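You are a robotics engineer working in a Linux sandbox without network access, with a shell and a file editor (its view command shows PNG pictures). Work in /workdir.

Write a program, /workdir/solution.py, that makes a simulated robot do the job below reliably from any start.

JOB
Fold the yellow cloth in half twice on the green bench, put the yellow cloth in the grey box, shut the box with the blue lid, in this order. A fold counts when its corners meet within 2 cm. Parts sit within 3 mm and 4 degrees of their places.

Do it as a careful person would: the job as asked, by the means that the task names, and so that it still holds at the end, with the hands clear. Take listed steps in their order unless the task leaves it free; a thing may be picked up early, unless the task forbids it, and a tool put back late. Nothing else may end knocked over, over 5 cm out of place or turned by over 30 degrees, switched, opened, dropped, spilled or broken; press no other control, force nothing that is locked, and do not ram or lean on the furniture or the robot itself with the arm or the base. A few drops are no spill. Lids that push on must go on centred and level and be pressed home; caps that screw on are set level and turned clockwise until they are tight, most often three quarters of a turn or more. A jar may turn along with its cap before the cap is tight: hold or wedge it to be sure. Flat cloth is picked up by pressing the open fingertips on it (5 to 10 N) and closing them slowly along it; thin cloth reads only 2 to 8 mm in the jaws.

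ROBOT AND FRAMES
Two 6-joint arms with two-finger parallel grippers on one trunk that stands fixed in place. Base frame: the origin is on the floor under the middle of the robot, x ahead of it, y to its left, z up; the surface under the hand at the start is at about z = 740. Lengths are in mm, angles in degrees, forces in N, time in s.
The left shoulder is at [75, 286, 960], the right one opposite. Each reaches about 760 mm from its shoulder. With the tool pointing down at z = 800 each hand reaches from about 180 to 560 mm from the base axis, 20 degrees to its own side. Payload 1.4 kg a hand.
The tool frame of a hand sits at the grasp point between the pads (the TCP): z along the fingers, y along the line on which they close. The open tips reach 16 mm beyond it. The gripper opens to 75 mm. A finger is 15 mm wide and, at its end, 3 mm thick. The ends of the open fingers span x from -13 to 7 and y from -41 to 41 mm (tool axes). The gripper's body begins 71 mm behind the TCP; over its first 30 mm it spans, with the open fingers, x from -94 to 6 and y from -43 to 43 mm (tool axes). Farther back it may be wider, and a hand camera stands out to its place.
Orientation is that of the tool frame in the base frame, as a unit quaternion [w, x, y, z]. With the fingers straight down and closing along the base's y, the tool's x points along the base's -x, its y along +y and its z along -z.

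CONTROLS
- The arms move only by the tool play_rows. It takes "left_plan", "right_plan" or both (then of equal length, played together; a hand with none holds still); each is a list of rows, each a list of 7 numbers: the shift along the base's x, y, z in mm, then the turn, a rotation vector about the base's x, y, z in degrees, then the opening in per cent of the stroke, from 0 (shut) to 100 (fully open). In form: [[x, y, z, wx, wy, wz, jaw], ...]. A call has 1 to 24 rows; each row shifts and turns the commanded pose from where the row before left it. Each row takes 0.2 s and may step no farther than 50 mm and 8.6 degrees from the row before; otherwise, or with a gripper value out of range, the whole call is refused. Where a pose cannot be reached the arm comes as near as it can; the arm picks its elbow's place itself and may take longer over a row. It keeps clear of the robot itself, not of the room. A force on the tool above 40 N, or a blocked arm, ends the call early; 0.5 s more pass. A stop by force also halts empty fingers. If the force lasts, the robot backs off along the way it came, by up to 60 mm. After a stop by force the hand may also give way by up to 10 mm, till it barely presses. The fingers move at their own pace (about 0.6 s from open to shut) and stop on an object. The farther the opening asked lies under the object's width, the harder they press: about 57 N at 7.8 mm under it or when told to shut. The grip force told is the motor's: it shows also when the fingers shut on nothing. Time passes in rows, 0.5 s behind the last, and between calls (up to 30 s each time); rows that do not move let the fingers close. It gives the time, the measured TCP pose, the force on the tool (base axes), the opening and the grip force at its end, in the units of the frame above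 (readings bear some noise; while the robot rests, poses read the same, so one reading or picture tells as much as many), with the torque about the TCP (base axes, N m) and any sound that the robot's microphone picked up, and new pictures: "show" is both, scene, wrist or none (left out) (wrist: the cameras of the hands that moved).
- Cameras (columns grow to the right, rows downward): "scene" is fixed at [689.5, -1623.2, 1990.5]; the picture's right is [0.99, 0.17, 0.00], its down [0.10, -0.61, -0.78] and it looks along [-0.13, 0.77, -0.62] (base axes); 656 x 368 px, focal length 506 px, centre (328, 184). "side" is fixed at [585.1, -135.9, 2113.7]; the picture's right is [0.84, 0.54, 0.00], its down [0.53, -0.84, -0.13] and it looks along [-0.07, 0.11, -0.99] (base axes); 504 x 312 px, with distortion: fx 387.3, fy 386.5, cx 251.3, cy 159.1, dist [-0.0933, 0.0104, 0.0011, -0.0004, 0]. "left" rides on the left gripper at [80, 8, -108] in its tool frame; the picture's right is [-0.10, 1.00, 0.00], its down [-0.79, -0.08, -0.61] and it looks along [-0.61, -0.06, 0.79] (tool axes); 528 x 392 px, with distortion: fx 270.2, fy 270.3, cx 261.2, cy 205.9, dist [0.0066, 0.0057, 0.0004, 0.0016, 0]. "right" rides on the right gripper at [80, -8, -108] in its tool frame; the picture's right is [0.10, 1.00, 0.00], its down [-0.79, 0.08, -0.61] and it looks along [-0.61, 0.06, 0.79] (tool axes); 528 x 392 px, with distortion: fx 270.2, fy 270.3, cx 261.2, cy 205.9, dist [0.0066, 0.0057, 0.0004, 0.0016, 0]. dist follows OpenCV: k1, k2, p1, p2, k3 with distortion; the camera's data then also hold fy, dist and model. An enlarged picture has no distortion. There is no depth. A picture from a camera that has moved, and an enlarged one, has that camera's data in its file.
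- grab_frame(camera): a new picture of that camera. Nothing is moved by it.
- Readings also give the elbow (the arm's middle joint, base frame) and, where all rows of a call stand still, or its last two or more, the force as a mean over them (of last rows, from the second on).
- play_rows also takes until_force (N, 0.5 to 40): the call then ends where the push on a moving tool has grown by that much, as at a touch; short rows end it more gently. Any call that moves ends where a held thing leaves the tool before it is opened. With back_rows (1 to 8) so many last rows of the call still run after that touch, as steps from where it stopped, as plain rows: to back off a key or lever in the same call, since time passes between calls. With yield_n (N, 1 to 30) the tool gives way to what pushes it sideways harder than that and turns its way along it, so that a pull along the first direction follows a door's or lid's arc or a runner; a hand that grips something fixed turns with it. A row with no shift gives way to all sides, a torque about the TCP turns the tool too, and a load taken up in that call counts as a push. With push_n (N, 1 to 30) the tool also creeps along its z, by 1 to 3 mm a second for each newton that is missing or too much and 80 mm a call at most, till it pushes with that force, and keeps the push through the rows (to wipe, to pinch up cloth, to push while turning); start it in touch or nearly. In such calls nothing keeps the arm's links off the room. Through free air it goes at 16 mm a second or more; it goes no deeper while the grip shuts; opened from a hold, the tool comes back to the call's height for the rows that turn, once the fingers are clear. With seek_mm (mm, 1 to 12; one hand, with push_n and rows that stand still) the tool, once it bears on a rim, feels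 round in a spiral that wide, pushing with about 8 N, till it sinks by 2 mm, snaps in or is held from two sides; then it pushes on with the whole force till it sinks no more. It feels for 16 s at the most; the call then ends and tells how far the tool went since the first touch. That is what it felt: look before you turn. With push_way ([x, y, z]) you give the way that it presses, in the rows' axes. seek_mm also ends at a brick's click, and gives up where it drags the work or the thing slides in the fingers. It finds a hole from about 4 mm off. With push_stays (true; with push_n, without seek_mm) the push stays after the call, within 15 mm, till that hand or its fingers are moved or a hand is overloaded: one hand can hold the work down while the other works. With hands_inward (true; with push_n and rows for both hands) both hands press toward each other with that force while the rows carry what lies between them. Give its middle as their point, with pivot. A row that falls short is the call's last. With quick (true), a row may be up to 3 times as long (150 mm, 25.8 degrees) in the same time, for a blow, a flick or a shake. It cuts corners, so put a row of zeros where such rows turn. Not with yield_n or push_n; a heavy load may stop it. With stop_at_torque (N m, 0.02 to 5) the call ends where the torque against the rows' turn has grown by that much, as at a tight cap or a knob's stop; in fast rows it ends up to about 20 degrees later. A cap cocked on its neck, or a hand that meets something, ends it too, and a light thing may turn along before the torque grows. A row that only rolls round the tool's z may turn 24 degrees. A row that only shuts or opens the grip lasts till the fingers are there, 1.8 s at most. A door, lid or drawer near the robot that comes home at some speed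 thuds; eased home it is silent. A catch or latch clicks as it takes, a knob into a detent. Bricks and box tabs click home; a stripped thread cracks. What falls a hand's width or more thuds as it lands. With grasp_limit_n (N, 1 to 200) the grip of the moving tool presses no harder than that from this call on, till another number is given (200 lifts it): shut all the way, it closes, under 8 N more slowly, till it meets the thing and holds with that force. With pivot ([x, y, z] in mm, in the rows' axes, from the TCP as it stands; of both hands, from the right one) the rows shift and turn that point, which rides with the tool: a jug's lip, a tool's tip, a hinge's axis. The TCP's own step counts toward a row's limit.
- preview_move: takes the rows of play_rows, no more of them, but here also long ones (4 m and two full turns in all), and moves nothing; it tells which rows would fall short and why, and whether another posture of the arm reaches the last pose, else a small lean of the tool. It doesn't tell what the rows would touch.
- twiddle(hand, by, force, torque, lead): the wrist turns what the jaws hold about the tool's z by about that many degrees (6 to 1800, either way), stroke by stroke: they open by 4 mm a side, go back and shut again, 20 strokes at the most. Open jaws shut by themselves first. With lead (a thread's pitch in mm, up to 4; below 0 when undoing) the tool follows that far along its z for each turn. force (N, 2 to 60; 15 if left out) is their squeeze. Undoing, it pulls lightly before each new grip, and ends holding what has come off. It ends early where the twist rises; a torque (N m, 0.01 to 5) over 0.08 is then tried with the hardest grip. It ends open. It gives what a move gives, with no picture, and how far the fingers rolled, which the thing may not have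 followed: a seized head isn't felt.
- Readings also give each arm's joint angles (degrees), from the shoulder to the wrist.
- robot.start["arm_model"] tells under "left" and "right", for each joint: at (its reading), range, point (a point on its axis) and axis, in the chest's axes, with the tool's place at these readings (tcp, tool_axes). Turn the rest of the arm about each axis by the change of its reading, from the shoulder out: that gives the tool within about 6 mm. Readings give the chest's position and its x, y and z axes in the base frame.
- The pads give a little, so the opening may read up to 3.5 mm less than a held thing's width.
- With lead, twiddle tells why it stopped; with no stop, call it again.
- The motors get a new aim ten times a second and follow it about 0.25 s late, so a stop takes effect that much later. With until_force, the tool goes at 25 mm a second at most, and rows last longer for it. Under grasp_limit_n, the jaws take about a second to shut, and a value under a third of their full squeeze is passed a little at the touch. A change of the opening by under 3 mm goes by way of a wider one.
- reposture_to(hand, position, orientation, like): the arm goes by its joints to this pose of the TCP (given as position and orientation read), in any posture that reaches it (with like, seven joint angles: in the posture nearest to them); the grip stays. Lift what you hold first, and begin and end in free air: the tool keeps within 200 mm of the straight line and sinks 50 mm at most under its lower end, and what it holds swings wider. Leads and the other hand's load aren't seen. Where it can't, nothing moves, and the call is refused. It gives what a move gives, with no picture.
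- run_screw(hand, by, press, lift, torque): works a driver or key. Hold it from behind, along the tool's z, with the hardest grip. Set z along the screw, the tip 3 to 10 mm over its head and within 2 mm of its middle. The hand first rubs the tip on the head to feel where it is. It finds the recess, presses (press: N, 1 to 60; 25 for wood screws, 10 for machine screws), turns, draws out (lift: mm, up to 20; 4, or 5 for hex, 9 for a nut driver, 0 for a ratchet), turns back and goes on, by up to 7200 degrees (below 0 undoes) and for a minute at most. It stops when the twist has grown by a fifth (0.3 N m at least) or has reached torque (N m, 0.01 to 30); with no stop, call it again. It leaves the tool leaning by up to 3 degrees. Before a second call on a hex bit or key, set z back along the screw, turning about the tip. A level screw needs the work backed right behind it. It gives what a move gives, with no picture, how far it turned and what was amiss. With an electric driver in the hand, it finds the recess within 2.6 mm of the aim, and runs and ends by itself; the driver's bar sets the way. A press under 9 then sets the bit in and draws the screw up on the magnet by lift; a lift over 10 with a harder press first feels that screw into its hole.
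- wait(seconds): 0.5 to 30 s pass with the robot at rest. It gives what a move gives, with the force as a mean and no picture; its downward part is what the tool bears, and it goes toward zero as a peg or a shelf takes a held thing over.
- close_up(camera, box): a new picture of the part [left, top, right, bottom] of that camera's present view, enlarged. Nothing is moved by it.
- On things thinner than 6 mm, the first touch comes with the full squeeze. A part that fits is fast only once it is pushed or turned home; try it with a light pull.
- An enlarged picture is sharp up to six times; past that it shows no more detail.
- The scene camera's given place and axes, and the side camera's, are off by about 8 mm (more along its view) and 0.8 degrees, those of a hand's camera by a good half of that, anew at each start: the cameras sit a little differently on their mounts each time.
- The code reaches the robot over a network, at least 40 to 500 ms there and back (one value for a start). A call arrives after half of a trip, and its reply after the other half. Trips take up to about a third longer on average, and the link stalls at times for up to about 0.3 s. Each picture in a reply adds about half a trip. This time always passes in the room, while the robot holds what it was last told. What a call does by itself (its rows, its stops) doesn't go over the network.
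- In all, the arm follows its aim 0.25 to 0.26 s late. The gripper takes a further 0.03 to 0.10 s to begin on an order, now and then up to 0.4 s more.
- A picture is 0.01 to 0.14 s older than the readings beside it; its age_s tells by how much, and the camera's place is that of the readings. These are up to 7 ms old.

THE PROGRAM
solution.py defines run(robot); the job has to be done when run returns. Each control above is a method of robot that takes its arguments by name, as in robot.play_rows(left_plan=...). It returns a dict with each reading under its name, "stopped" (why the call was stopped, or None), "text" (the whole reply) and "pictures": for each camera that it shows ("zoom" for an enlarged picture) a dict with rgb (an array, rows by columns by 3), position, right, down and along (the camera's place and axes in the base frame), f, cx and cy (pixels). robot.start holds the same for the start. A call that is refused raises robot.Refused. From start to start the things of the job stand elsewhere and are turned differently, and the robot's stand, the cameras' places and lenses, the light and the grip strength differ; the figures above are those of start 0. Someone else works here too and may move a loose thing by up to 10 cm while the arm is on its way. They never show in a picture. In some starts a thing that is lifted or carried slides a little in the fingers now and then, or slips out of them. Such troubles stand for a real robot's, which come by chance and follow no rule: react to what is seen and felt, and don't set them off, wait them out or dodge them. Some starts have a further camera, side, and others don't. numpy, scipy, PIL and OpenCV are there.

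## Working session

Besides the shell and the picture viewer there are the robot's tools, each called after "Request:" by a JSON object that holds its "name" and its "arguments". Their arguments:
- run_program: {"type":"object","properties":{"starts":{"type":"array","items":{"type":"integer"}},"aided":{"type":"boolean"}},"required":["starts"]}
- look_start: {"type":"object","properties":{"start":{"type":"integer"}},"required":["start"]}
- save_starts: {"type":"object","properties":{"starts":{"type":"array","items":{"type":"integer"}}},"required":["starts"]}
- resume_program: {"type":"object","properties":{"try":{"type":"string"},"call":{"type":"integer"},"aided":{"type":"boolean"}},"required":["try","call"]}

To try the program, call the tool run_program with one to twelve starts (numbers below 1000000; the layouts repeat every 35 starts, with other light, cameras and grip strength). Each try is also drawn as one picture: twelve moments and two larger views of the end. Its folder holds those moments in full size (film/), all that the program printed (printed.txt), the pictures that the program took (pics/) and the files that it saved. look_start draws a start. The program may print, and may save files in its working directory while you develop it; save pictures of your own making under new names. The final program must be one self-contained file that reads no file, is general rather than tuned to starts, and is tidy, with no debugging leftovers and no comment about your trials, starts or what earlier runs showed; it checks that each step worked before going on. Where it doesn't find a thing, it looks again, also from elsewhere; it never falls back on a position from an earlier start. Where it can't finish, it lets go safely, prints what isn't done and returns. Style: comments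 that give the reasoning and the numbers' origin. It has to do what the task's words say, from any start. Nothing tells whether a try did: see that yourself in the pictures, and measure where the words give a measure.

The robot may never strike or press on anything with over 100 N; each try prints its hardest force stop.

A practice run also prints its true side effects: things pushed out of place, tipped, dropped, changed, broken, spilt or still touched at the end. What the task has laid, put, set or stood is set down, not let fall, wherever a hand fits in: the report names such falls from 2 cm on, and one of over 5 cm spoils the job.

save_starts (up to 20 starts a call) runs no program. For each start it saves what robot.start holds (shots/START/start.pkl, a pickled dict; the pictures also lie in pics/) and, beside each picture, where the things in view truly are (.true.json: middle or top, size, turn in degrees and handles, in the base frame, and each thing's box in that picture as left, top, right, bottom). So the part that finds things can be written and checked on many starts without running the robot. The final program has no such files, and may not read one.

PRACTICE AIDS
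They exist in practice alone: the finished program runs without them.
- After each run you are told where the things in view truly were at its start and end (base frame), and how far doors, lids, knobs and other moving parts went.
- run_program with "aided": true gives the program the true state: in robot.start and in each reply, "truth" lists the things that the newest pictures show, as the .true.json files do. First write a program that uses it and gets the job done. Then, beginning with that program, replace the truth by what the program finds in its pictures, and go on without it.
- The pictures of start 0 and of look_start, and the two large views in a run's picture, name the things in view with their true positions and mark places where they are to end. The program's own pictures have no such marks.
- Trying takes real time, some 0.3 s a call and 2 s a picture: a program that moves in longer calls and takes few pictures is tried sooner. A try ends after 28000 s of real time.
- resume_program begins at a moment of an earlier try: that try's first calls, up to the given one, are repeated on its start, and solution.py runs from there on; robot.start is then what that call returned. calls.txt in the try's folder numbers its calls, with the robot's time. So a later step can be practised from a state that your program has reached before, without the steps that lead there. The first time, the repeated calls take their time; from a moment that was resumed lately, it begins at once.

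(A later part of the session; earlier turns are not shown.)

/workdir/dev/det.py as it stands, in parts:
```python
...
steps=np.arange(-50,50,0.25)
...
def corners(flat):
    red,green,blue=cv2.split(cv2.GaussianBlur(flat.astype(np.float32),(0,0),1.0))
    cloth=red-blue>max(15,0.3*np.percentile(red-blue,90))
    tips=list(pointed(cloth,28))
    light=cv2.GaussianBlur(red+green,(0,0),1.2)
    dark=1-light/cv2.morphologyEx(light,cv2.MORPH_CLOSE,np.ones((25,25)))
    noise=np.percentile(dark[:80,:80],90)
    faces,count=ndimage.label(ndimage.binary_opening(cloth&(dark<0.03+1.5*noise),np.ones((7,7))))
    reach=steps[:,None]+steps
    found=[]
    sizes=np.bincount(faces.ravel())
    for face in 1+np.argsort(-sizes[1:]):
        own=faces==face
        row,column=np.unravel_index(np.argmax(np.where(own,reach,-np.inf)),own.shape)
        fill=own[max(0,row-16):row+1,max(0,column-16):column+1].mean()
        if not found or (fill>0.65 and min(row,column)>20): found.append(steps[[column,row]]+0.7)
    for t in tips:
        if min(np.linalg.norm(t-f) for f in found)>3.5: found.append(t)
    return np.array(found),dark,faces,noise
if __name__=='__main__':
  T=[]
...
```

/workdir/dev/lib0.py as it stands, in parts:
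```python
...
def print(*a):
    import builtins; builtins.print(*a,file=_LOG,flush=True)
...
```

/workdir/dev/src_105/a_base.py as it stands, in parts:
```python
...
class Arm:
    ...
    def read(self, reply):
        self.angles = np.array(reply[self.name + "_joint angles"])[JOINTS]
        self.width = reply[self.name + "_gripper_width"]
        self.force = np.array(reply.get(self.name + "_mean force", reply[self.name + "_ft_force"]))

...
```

View /workdir/dev/m.png

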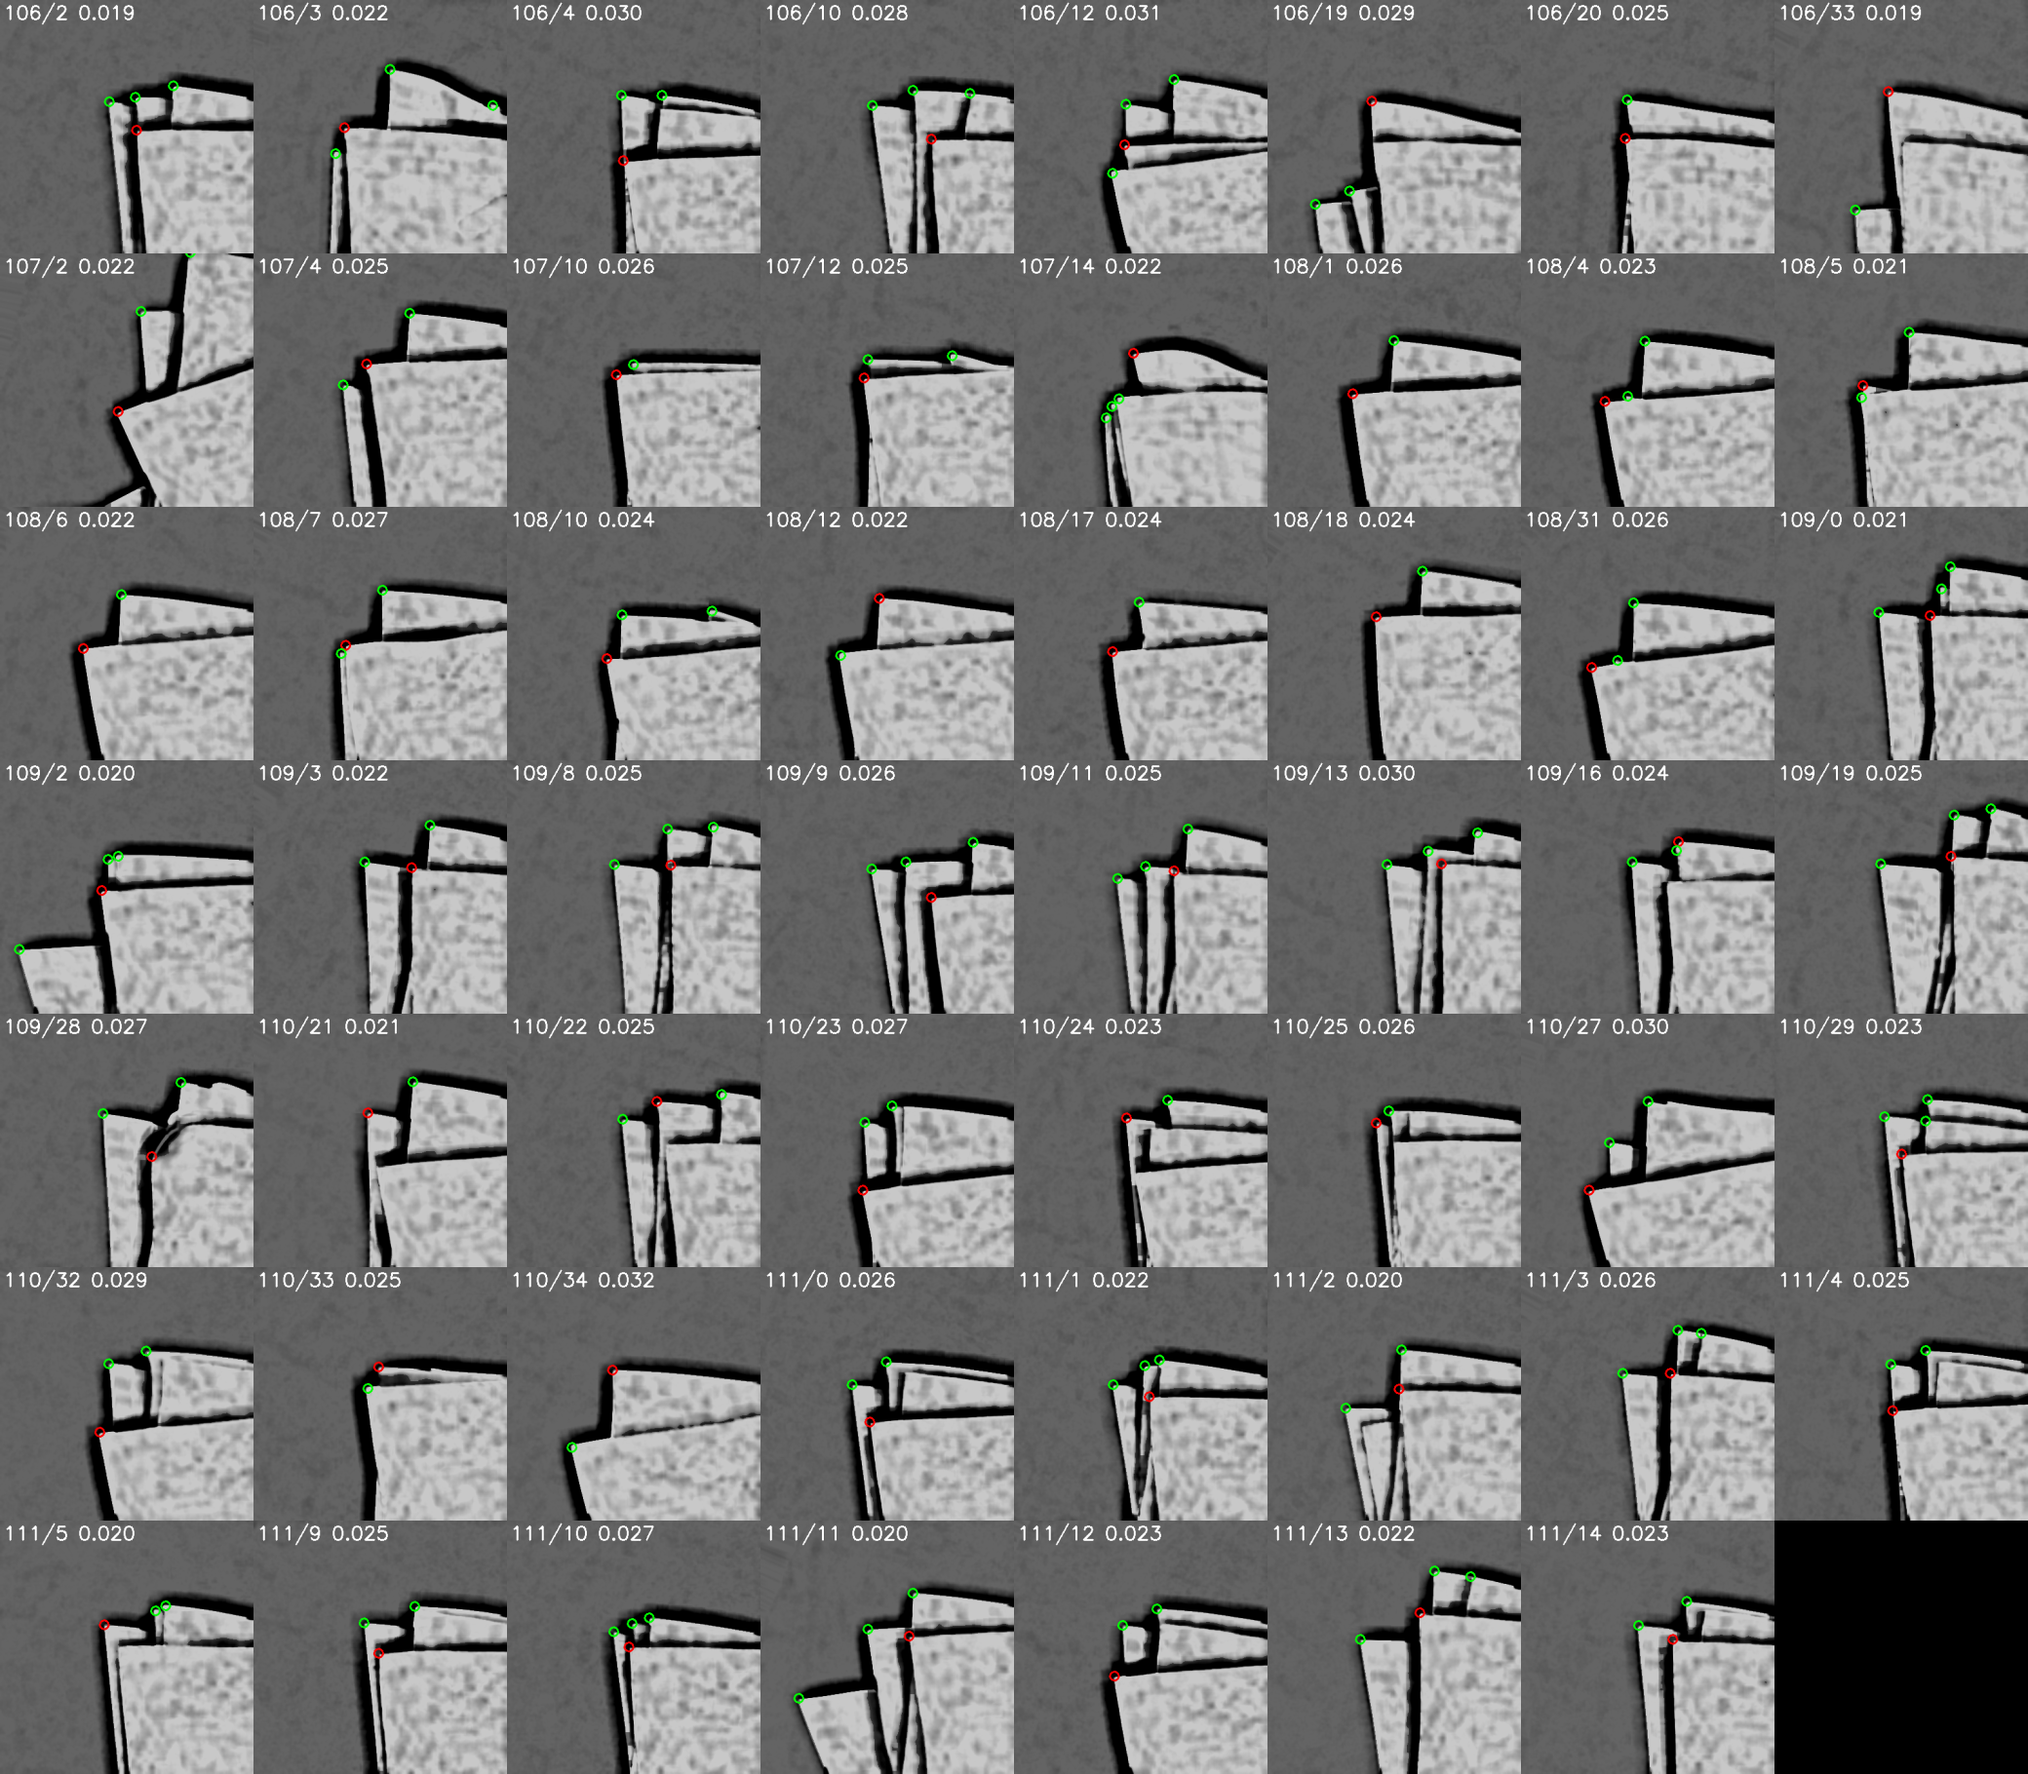

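```bash
cd /workdir; python3 - <<'E'
import re
s=open('dev/det.py').read()
a=s.index('    light=cv2'); b=s.index("if __name__")
s=s[:a]+'''    inside=ndimage.binary_erosion(cloth,iterations=3,border_value=1).astype(np.float32)
    fine,coarse=(cv2.GaussianBlur((red+green)*inside,(0,0),s)/(cv2.GaussianBlur(inside,(0,0),s)+1e-6) for s in (1.5,10))
    dark=(1-fine/(coarse+1e-6))*inside
    noise=dark[:80,:80].std()
    lines,_=ndimage.label((dark>max(0.015,2.5*noise))|(inside==0))
    smooth=(lines==0)|(np.bincount(lines.ravel())[lines]<200)
    faces,_=ndimage.label(cv2.erode(smooth.astype(np.uint8),np.ones((25,25))))
    top=cv2.dilate((faces==1+np.bincount(faces[:80,:80].ravel(),minlength=2)[1:].argmax()).astype(np.uint8),np.ones((31,31)))
    row,column=np.unravel_index(np.argmax(np.where(top,steps[:,None]+steps,-np.inf)),top.shape)
    found=[steps[[column,row]]]
    for t in tips:
        if np.linalg.norm(t-found[0])>3: found.append(t)
    return np.array(found),dark,top,noise
'''+s[b:]
open('dev/det.py','w').write(s)
E
python3 dev/det.py 111 0,1 | cut -c1-120; grep -h "^top" runs/111_*/log.txt | tr '\n' ' '; ls -d runs/111_*|tr '\n' ' '; python3 dev/det.py 106,108,109,110,111 0,1 >/dev/null
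```

```text
111 0 0 all 24 low 16 T [-23, 7] [[-9, 14], [0, 0]] {} ['[130.0, 119.0]']
111 0 1 all 20 low 0 T [15, -12] [] {} ['[130.0, 119.0]']
111 1 0 all 21 low 21 T [-14, 5] [[-10, 19], [-3, 6]] {to:38} ['[134.0, 118.0]']
111 1 1 all 29 low 22 T [-4, -9] [[-13, 17], [-4, 6]] {to:38} ['[134.0, 118.0]']
111 2 0 all 32 low 32 T [-15, 1] [[-23, 22]] {ol:75} ['[119.0, 117.0]']
111 2 1 all 31 low 31 T [-16, 2] [[-23, 21]] {ol:75} ['[119.0, 117.0]']
111 3 0 all 28 low 28 T [-17, 3] [[-17, 22]] {ol:75,to:38} ['[129.0, 121.0]']
111 3 1 all 26 low 26 T [-12, 0] [[-12, 23], [-4, 7]] {ol:75,to:38} ['[129.0, 121.0]']
111 4 0 all 26 low 15 T [-22, 12] [[-5, 14]] {ol:56,i:8} ['[130.0, 119.0]']
111 4 1 all 14 low 11 T [0, -4] [[-8, 8]] {ol:56,i:8} ['[130.0, 119.0]']
111 5 0 all 25 low 25 T [-16, 19] [[-8, 23], [-2, 4]] {ol:56,i:8,to:24} ['[134.0, 113.0]']
111 5 1 all 25 low 25 T [-16, 18] [[-9, 24], [-2, 4]] {ol:56,i:8,to:24} ['[134.0, 113.0]']
111 9 0 all 23 low 21 T [-17, 15] [[-7, 20]] {yaws:(12,10),i:12} ['[131.0, 123.0]']
111 9 1 all 32 low 22 T [-23, 23] [[-6, 21], [-3, 2]] {yaws:(12,10),i:12} ['[131.0, 123.0]']
111 10 0 all 16 low 16 T [-11, 9] [[-6, 14], [-2, 7]] {yaws:(12,10),i:12,to:24} ['[133.0, 119.0]']
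111 11 0 all 62 low 62 T [-16, 2] [[-42, 45], [-15, 18]] {yaws:(12,8),i:12,ol:75} ['[132.0, 127.0]']
111 12 0 all 31 low 15 T [-26, 16] [[-7, 14]] {yaws:(12,8),i:12,ol:56} ['[134.0, 115.0]']
111 12 1 all 13 low 0 T [11, -7] [] {yaws:(12,8),i:12,ol:56} ['[134.0, 115.0]']
111 13 0 all 40 low 40 T [-16, 6] [[-27, 29]] {al:(-5,0)} ['[129.0, 126.0]']
111 13 1 all 65 low 65 T [-14, 16] [[-51, 40]] {al:(-5,0)} ['[129.0, 126.0]']
111 14 0 all 21 low 21 T [-15, 6] [[-10, 19]] {al:(-5,0),ol:56,i:9} ['[135.0, 124.0]']
111 14 1 all 24 low 24 T [-6, 11] [[-12, 21], [-3, 2]] {al:(-5,0),ol:56,i:9} ['[135.0, 124.0]']
top 2.9 top 2.0 top 0.1 top 1.9 top 3.0 top 3.1 top 2.3 top 0.0 top 6.6 top 2.8 top 0.2 top 0.4 runs/111_start0 runs/111_start1 runs/111_start10 runs/111_start11 runs/111_start12 runs/111_start13 runs/111_start14 runs/111_start2 runs/111_start3 runs/111_start4 runs/111_start5 runs/111_start9 
```

View /workdir/dev/m.png

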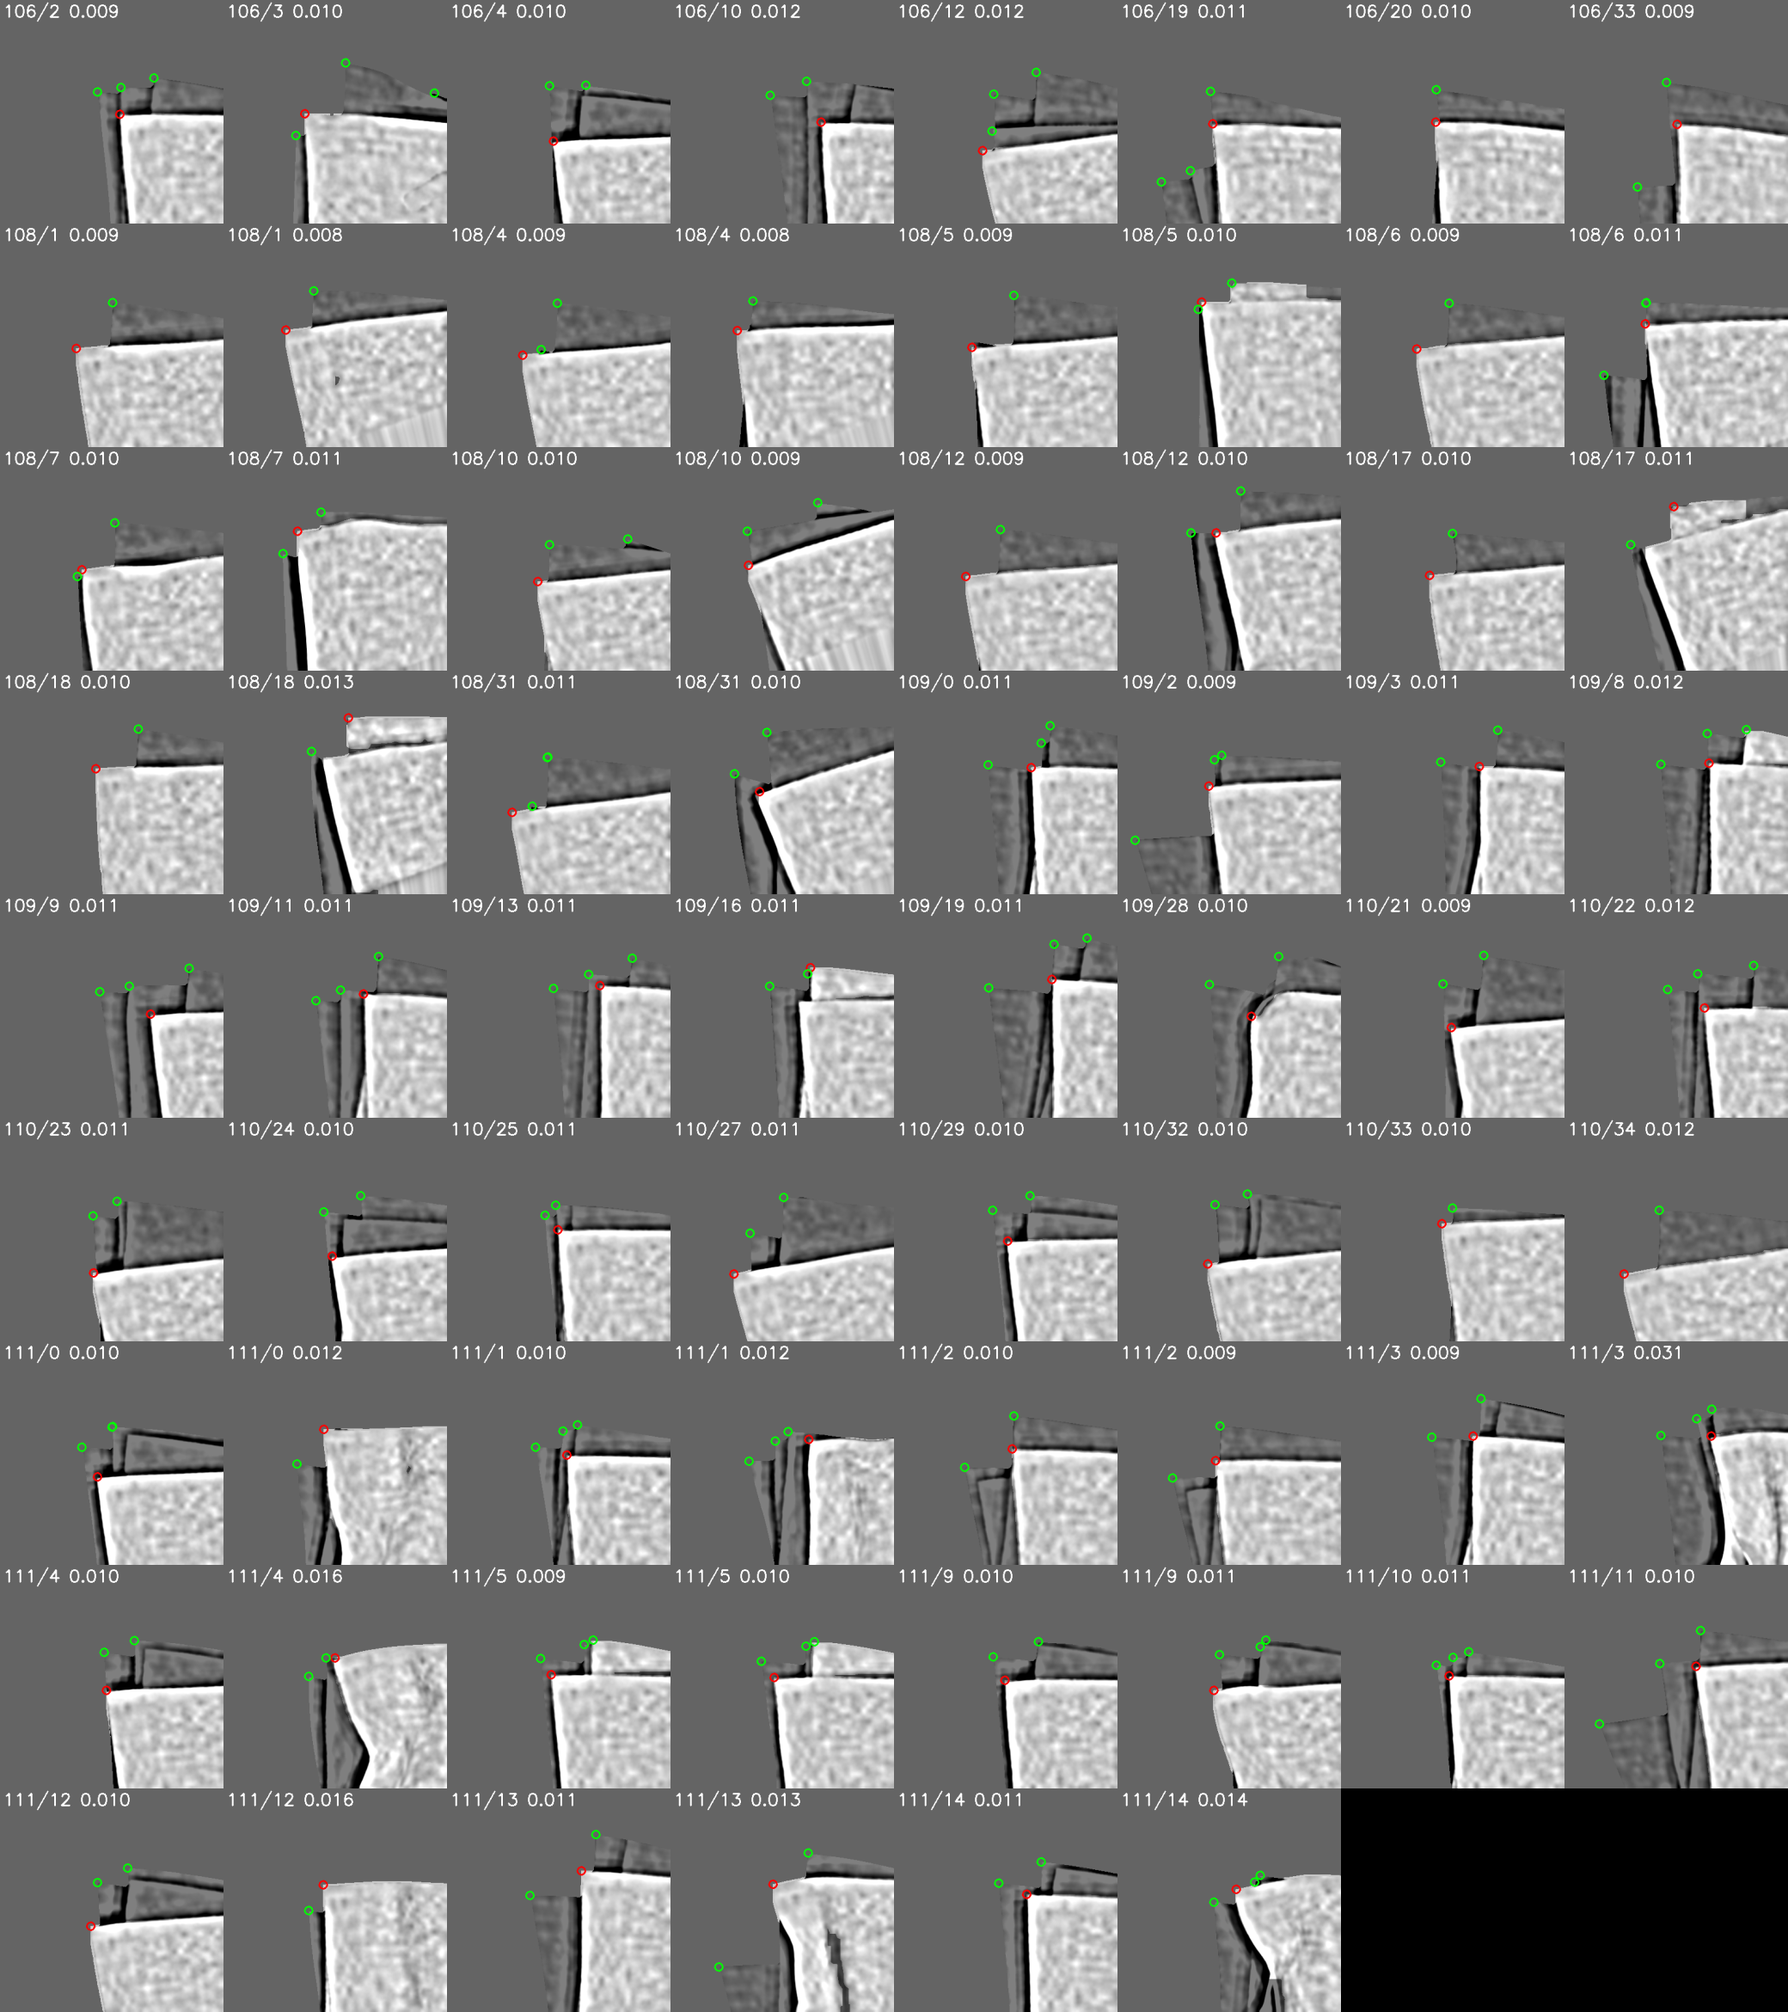

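```bash
cd /workdir; python3 - <<'E'
import glob,re,numpy as np
n=0
for f in sorted(glob.glob('runs/*/log.txt')):
    L=open(f).read().split('\n'); last=None
    for i,l in enumerate(L):
        m=re.match(r'\s+\[moved\] (\d+) ([\d.]+) grey box \[(.*?)\] (.*)',l)
        if m:
            c=np.array(eval('['+m.group(3)+']'))
            if last is not None and np.linalg.norm(c-last)>12:
                print(f[5:-8],m.group(1),m.group(2),(c-last).round(),m.group(4),'| prev:',[x[:28] for x in L[max(0,i-2):i]],'next',L[i+1][:28])
            last=c
E
grep -l "slipped out" runs/0[6-9]*/log.txt runs/1*/log.txt | tr '\n' ' '; grep -h "TROUBLE" runs/09*/log.txt runs/1*/log.txt | cut -c1-60 | sed 's/\[.*//' | sort | uniq -c | sort -rn | head -20
```

```text
042_start12 61 85.7 [ -3. -24.   0.] -89.0 | prev: ['  swept r w 14.3 lag 14.33 d', '  swept r w 0.0 lag 23.48 dz'] next inspect [[340.0, -138.0], [4
042_start13 65 95.1 [ -6. -31.   0.] -91.0 | prev: ['  swept r w 12.1 lag 5.14 dz', '  swept r w 0.9 lag 3.29 dz '] next inspect [[326.0, -153.0], [4
042_start13 88 128.4 [ -5. -31.   0.] -91.0 | prev: ["STOPPED 118.9 ['stopped in r", '  swept r w 6.1 lag 15.95 dz'] next 
042_start15 62 104.5 [ -7. -28.   0.] -88.0 | prev: ["STOPPED 94.1 ['stopped in ro", '  swept r w 0.2 lag 23.49 dz'] next inspect [[334.0, -145.0], [4
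094_start13 39 64.2 [-34. -58.   0.] -85.0 | prev: ['draw near 1.42 654.79 654.79', 'STOPPED 60.0 ["left hand sho'] next STOPPED 67.9 ['right hand sh
runs/061_start20/log.txt runs/070_start7/log.txt runs/072_start0/log.txt runs/072_start2/log.txt runs/072_start5/log.txt runs/077_start9/log.txt runs/078_start11/log.txt      30 TROUBLE fold the fingers did not get both layers
     11 TROUBLE fold the cloth lies crumpled
      9 TROUBLE fold a move was cut short
      8 TROUBLE fold the cloth has been moved
      7 TROUBLE fold the hand met something on its way down
      5 TROUBLE fold there is no room to lay the cloth
      3 TROUBLE fold the fingers did not get the cloth
      2 TROUBLE fold the left hand cannot reach 
      1 TROUBLE fold the cloth is not to be seen
```

```bash
cd /workdir; grep -B2 -H "TROUBLE" runs/10[6-9]*/log.txt runs/11*/log.txt | sed 's/runs.//; s/.log.txt//' | cut -c1-200 | tail -60; grep -H -B2 "slipped out" runs/061_start20/log.txt runs/070_start7/log.txt runs/077_start9/log.txt runs/078_start11/log.txt | cut -c1-220; cat dev/off3.py | head -30
```

```text
--
107_start1-settled r 168.2 [427.   51.9 764.6] err [-0.4  0.  -0.3] [ 0.1 -0.  -0.2] F [ 0.   0.5 -0.1] w 74.8
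107_start1-edge again left None
107_start1:TROUBLE fold the cloth has been moved
--
107_start18-yaws [-2.4, -2.4] 128
107_start18-extents [133.0, 136.0] 44.7 3.5
107_start18:TROUBLE fold the fingers did not get both layers
--
107_start20-yaws [-2.4, -2.4] 141
107_start20-extents [140.0, 142.0] 44.6 2.7
107_start20:TROUBLE fold the fingers did not get both layers
--
107_start31-spot lid 0.73 (array([516. , 296. , 747.7]), 42.0)
107_start31-inspect [[283.0, -168.0], [578.0, -163.0], [577.0, 139.0], [288.0, 136.0]] [294.5 301.8 288.7 304.7]
107_start31:TROUBLE fold there is no room to lay the cloth
--
107_start5-spot lid 0.51 (array([488. , 320. , 749.2]), -42.0)
107_start5-inspect [[301.0, 217.0], [378.0, 198.0], [383.0, 425.0], [297.0, 444.0]] [ 78.7 226.9  88.4 227.1]
107_start5:TROUBLE fold the cloth is not to be seen
--
107_start7-yaws [-0.4, -0.4] 128
107_start7-extents [135.0, 142.0] 44.8 2.6
107_start7:TROUBLE fold the fingers did not get both layers
--
107_start9-extents [146.0, 150.0] 44.9 2.9
107_start9-  [moved] 84 169.0 yellow cloth [473.0, -14.0, 745.0] 
107_start9:TROUBLE fold the fingers did not get both layers
--
108_start26-dragged r 40.7 [ 327.5 -241.1  744.2] err [ 64.  -41.1   2.8] [  8.9 -29.  -17.6] F [-1.1 -0.5  9.2] w 19.9
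108_start26-STOPPED 41.8 ["right hand short: row 1 (row 1: the arm would meet the robot's body; short by 6.0 mm and 3.0 degrees)"] [19.9, 19.9]
108_start26:TROUBLE fold a move was cut short
--
108_start27-dragged r 35.1 [366.8 -75.1 743.2] err [65.   0.6  2.6] [ 10.7 -11.2   0.4] F [4.9 2.1 6. ] w 20.5
108_start27-STOPPED 36.0 ["left hand short: row 1 (row 1: the arm would meet the robot's body; short by 5.0 mm and 2.0 degrees)"] [19.7, 20.4]
108_start27:TROUBLE fold a move was cut short
--
109_start26-extents [133.0, 136.0] 2.2 3.2
109_start26-  [moved] 82 152.3 yellow cloth [499.0, -113.0, 744.0] 
109_start26:TROUBLE fold the fingers did not get both layers
--
109_start27-dragged r 34.8 [366.9 -83.8 742.9] err [4.9 1.7 2.1] [0.3 0.2 0.3] F [4.4 1.2 5.9] w 20.4
109_start27-STOPPED 35.6 ["left hand short: row 1 (row 1: the arm would meet the robot's body; short by 6.0 mm and 0.0 degrees)"] [19.6, 20.4]
109_start27:TROUBLE fold a move was cut short
--
110_start20-extents [140.0, 108.0] 2.6 3.1
110_start20-STOPPED 138.1 ["right hand short: row 1 (row 1: the arm can't take that pose from this posture; short by 0.0 mm and 3.0 d"] [11.6, 12.1]
110_start20:TROUBLE fold the fingers did not get both layers
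--
110_start30-extents [145.0, 130.0] 1.7 3.4
110_start30-  [moved] 80 137.9 yellow cloth [429.0, -7.0, 744.0] 
110_start30:TROUBLE fold the fingers did not get both layers
--
111_start10-settled l 192.2 [468.8  -8.  754.6] err [-0.5  0.1 -2.1] [ 0.1 -0.1  0.1] F [-1.8  0.8  0.8] w 24.0
111_start10-top 0.1
111_start10:TROUBLE fold the left hand cannot reach [502. -17. 755.]
--
111_start11-settled l 172.5 [494.2  -7.1 770.2] err [15.5 -7.2 13.2] [-0.8 -3.1  0.2] F [-1.5  0.8  0.7] w 30.3
111_start11-top 1.9
111_start11:TROUBLE fold the left hand cannot reach [511. -12. 755.]
runs/061_start20/log.txt-gather 0.0
runs/061_start20/log.txt-carry r 200.1 [495.1  64.1 970.9] err [-0.3 -1.  -4.5] [ 12.6 -14.9  -0. ] F [4.  4.4 1.6] w 0.0
runs/061_start20/log.txt:TROUBLE crash Trouble('the cloth slipped out of the fingers') ['run:1439', 'rest:1445', 'pack:1099', 'carry:831']
--
runs/070_start7/log.txt-  [moved] 261 559.4 blue lid [437.0, -148.0, 758.0] 179.0
runs/070_start7/log.txt-STOPPED 559.4 ['stopped in row 19 (right hand): the held thing left the tool; the commanded pose is now the measured one'] [9.6]
runs/070_start7/log.txt:TROUBLE shut the lid slipped out of the fingers
--
runs/077_start9/log.txt-carry l 103.7 [362.8  26.7 879.7] err [-6.   3.1 -4.9] [ 1.   1.4 -0.5] F [-1.2  0.9  0.6] w 2.4
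runs/077_start9/log.txt-carry r 103.7 [455.9 -59.9 878.2] err [ 5.8 -3.6 -6.4] [ 1.8 -4.9 -0.8] F [-3.  -3.  -2.5] w 0.0
runs/077_start9/log.txt:TROUBLE fold the cloth slipped out of the fingers
--
runs/078_start11/log.txt-carry l 126.1 [384.9  24.1 860.1] err [-1.8  1.2 -6.3] [ 0.6  0.8 -0.3] F [-0.3  1.1 -0.9] w 0.3
runs/078_start11/log.txt-carry r 126.1 [477.9 -70.1 856. ] err [  5.5  -5.8 -10.4] [ 1.  -4.7 -0.4] F [-0.5  0.1 -0.7] w 4.7
runs/078_start11/log.txt:TROUBLE fold the cloth slipped out of the fingers
import pickle,sys,json,glob,os
os.chdir('/tmp')
src=''.join(open('/workdir/src/'+f).read() for f in ('a_base.py','b_job.py','c_cloth.py','d_lid.py','dbg.py'))
exec(src); D.update(pt=(30,12),ct=24); P=D
class R:
    def __init__(s,n): s.start=pickle.load(open(f'/workdir/shots/{n}/start.pkl','rb'))
    def preview_move(s,**k): return {'text':''}
def mk(n):
    rig=Rig(R(n)); t={k['name']:k for f in glob.glob(f'/workdir/shots/{n}/pics/*.true.json') for k in (lambda j:j if isinstance(j,list) else j.get('things',j.get('truth')))(json.load(open(f)))}
    rig.size=303.; 
    for nm,k,z in (('box','grey box',785),('lid','blue lid',749)):
        rig.places[nm]=(np.r_[t[k]['centre'][:2],z],turn(UP*t[k]['yaw']))
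    e=t['grey box']['centre'][0]-210
    rig.free=(GRID[...,0]>e)&(rig.free==rig.free)
    for nm,h in (('box',100),('lid',102)):
        p=rig.places[nm]; rig.free&=np.abs(((GRID-p[0])@p[1])[...,:2]).max(-1)>h
    return rig,t
if __name__=='__main__':
    rig,t=mk(int(sys.argv[1])); rig.places['lid'][0][1]-=float(sys.argv[2]); print(rig.places)
    size=rig.size
    for angle in (-35,-40,-45,-50,-55):
      print(angle)
      for x in range(380,510,20):
        row=''
        for y in range(-100,110,20):
            site=np.array([x,y,740.])
            grips = pair(rig, site + UP, angle + 90, size / 2 - 15, (P["near"], P["far"]))
            g=rig.gap(hull([grips], STROKE))>15; r=in_reach(grips,12)
            path = strip_laying(rig, site, angle, size - 16); path.append(shifted(path[-1], 30 * heading(angle) - 10 * UP))
            if not (g and r): row+='   '+('g' if not g else ' ')+('r' if not r else ' ')+'    '; continue
```

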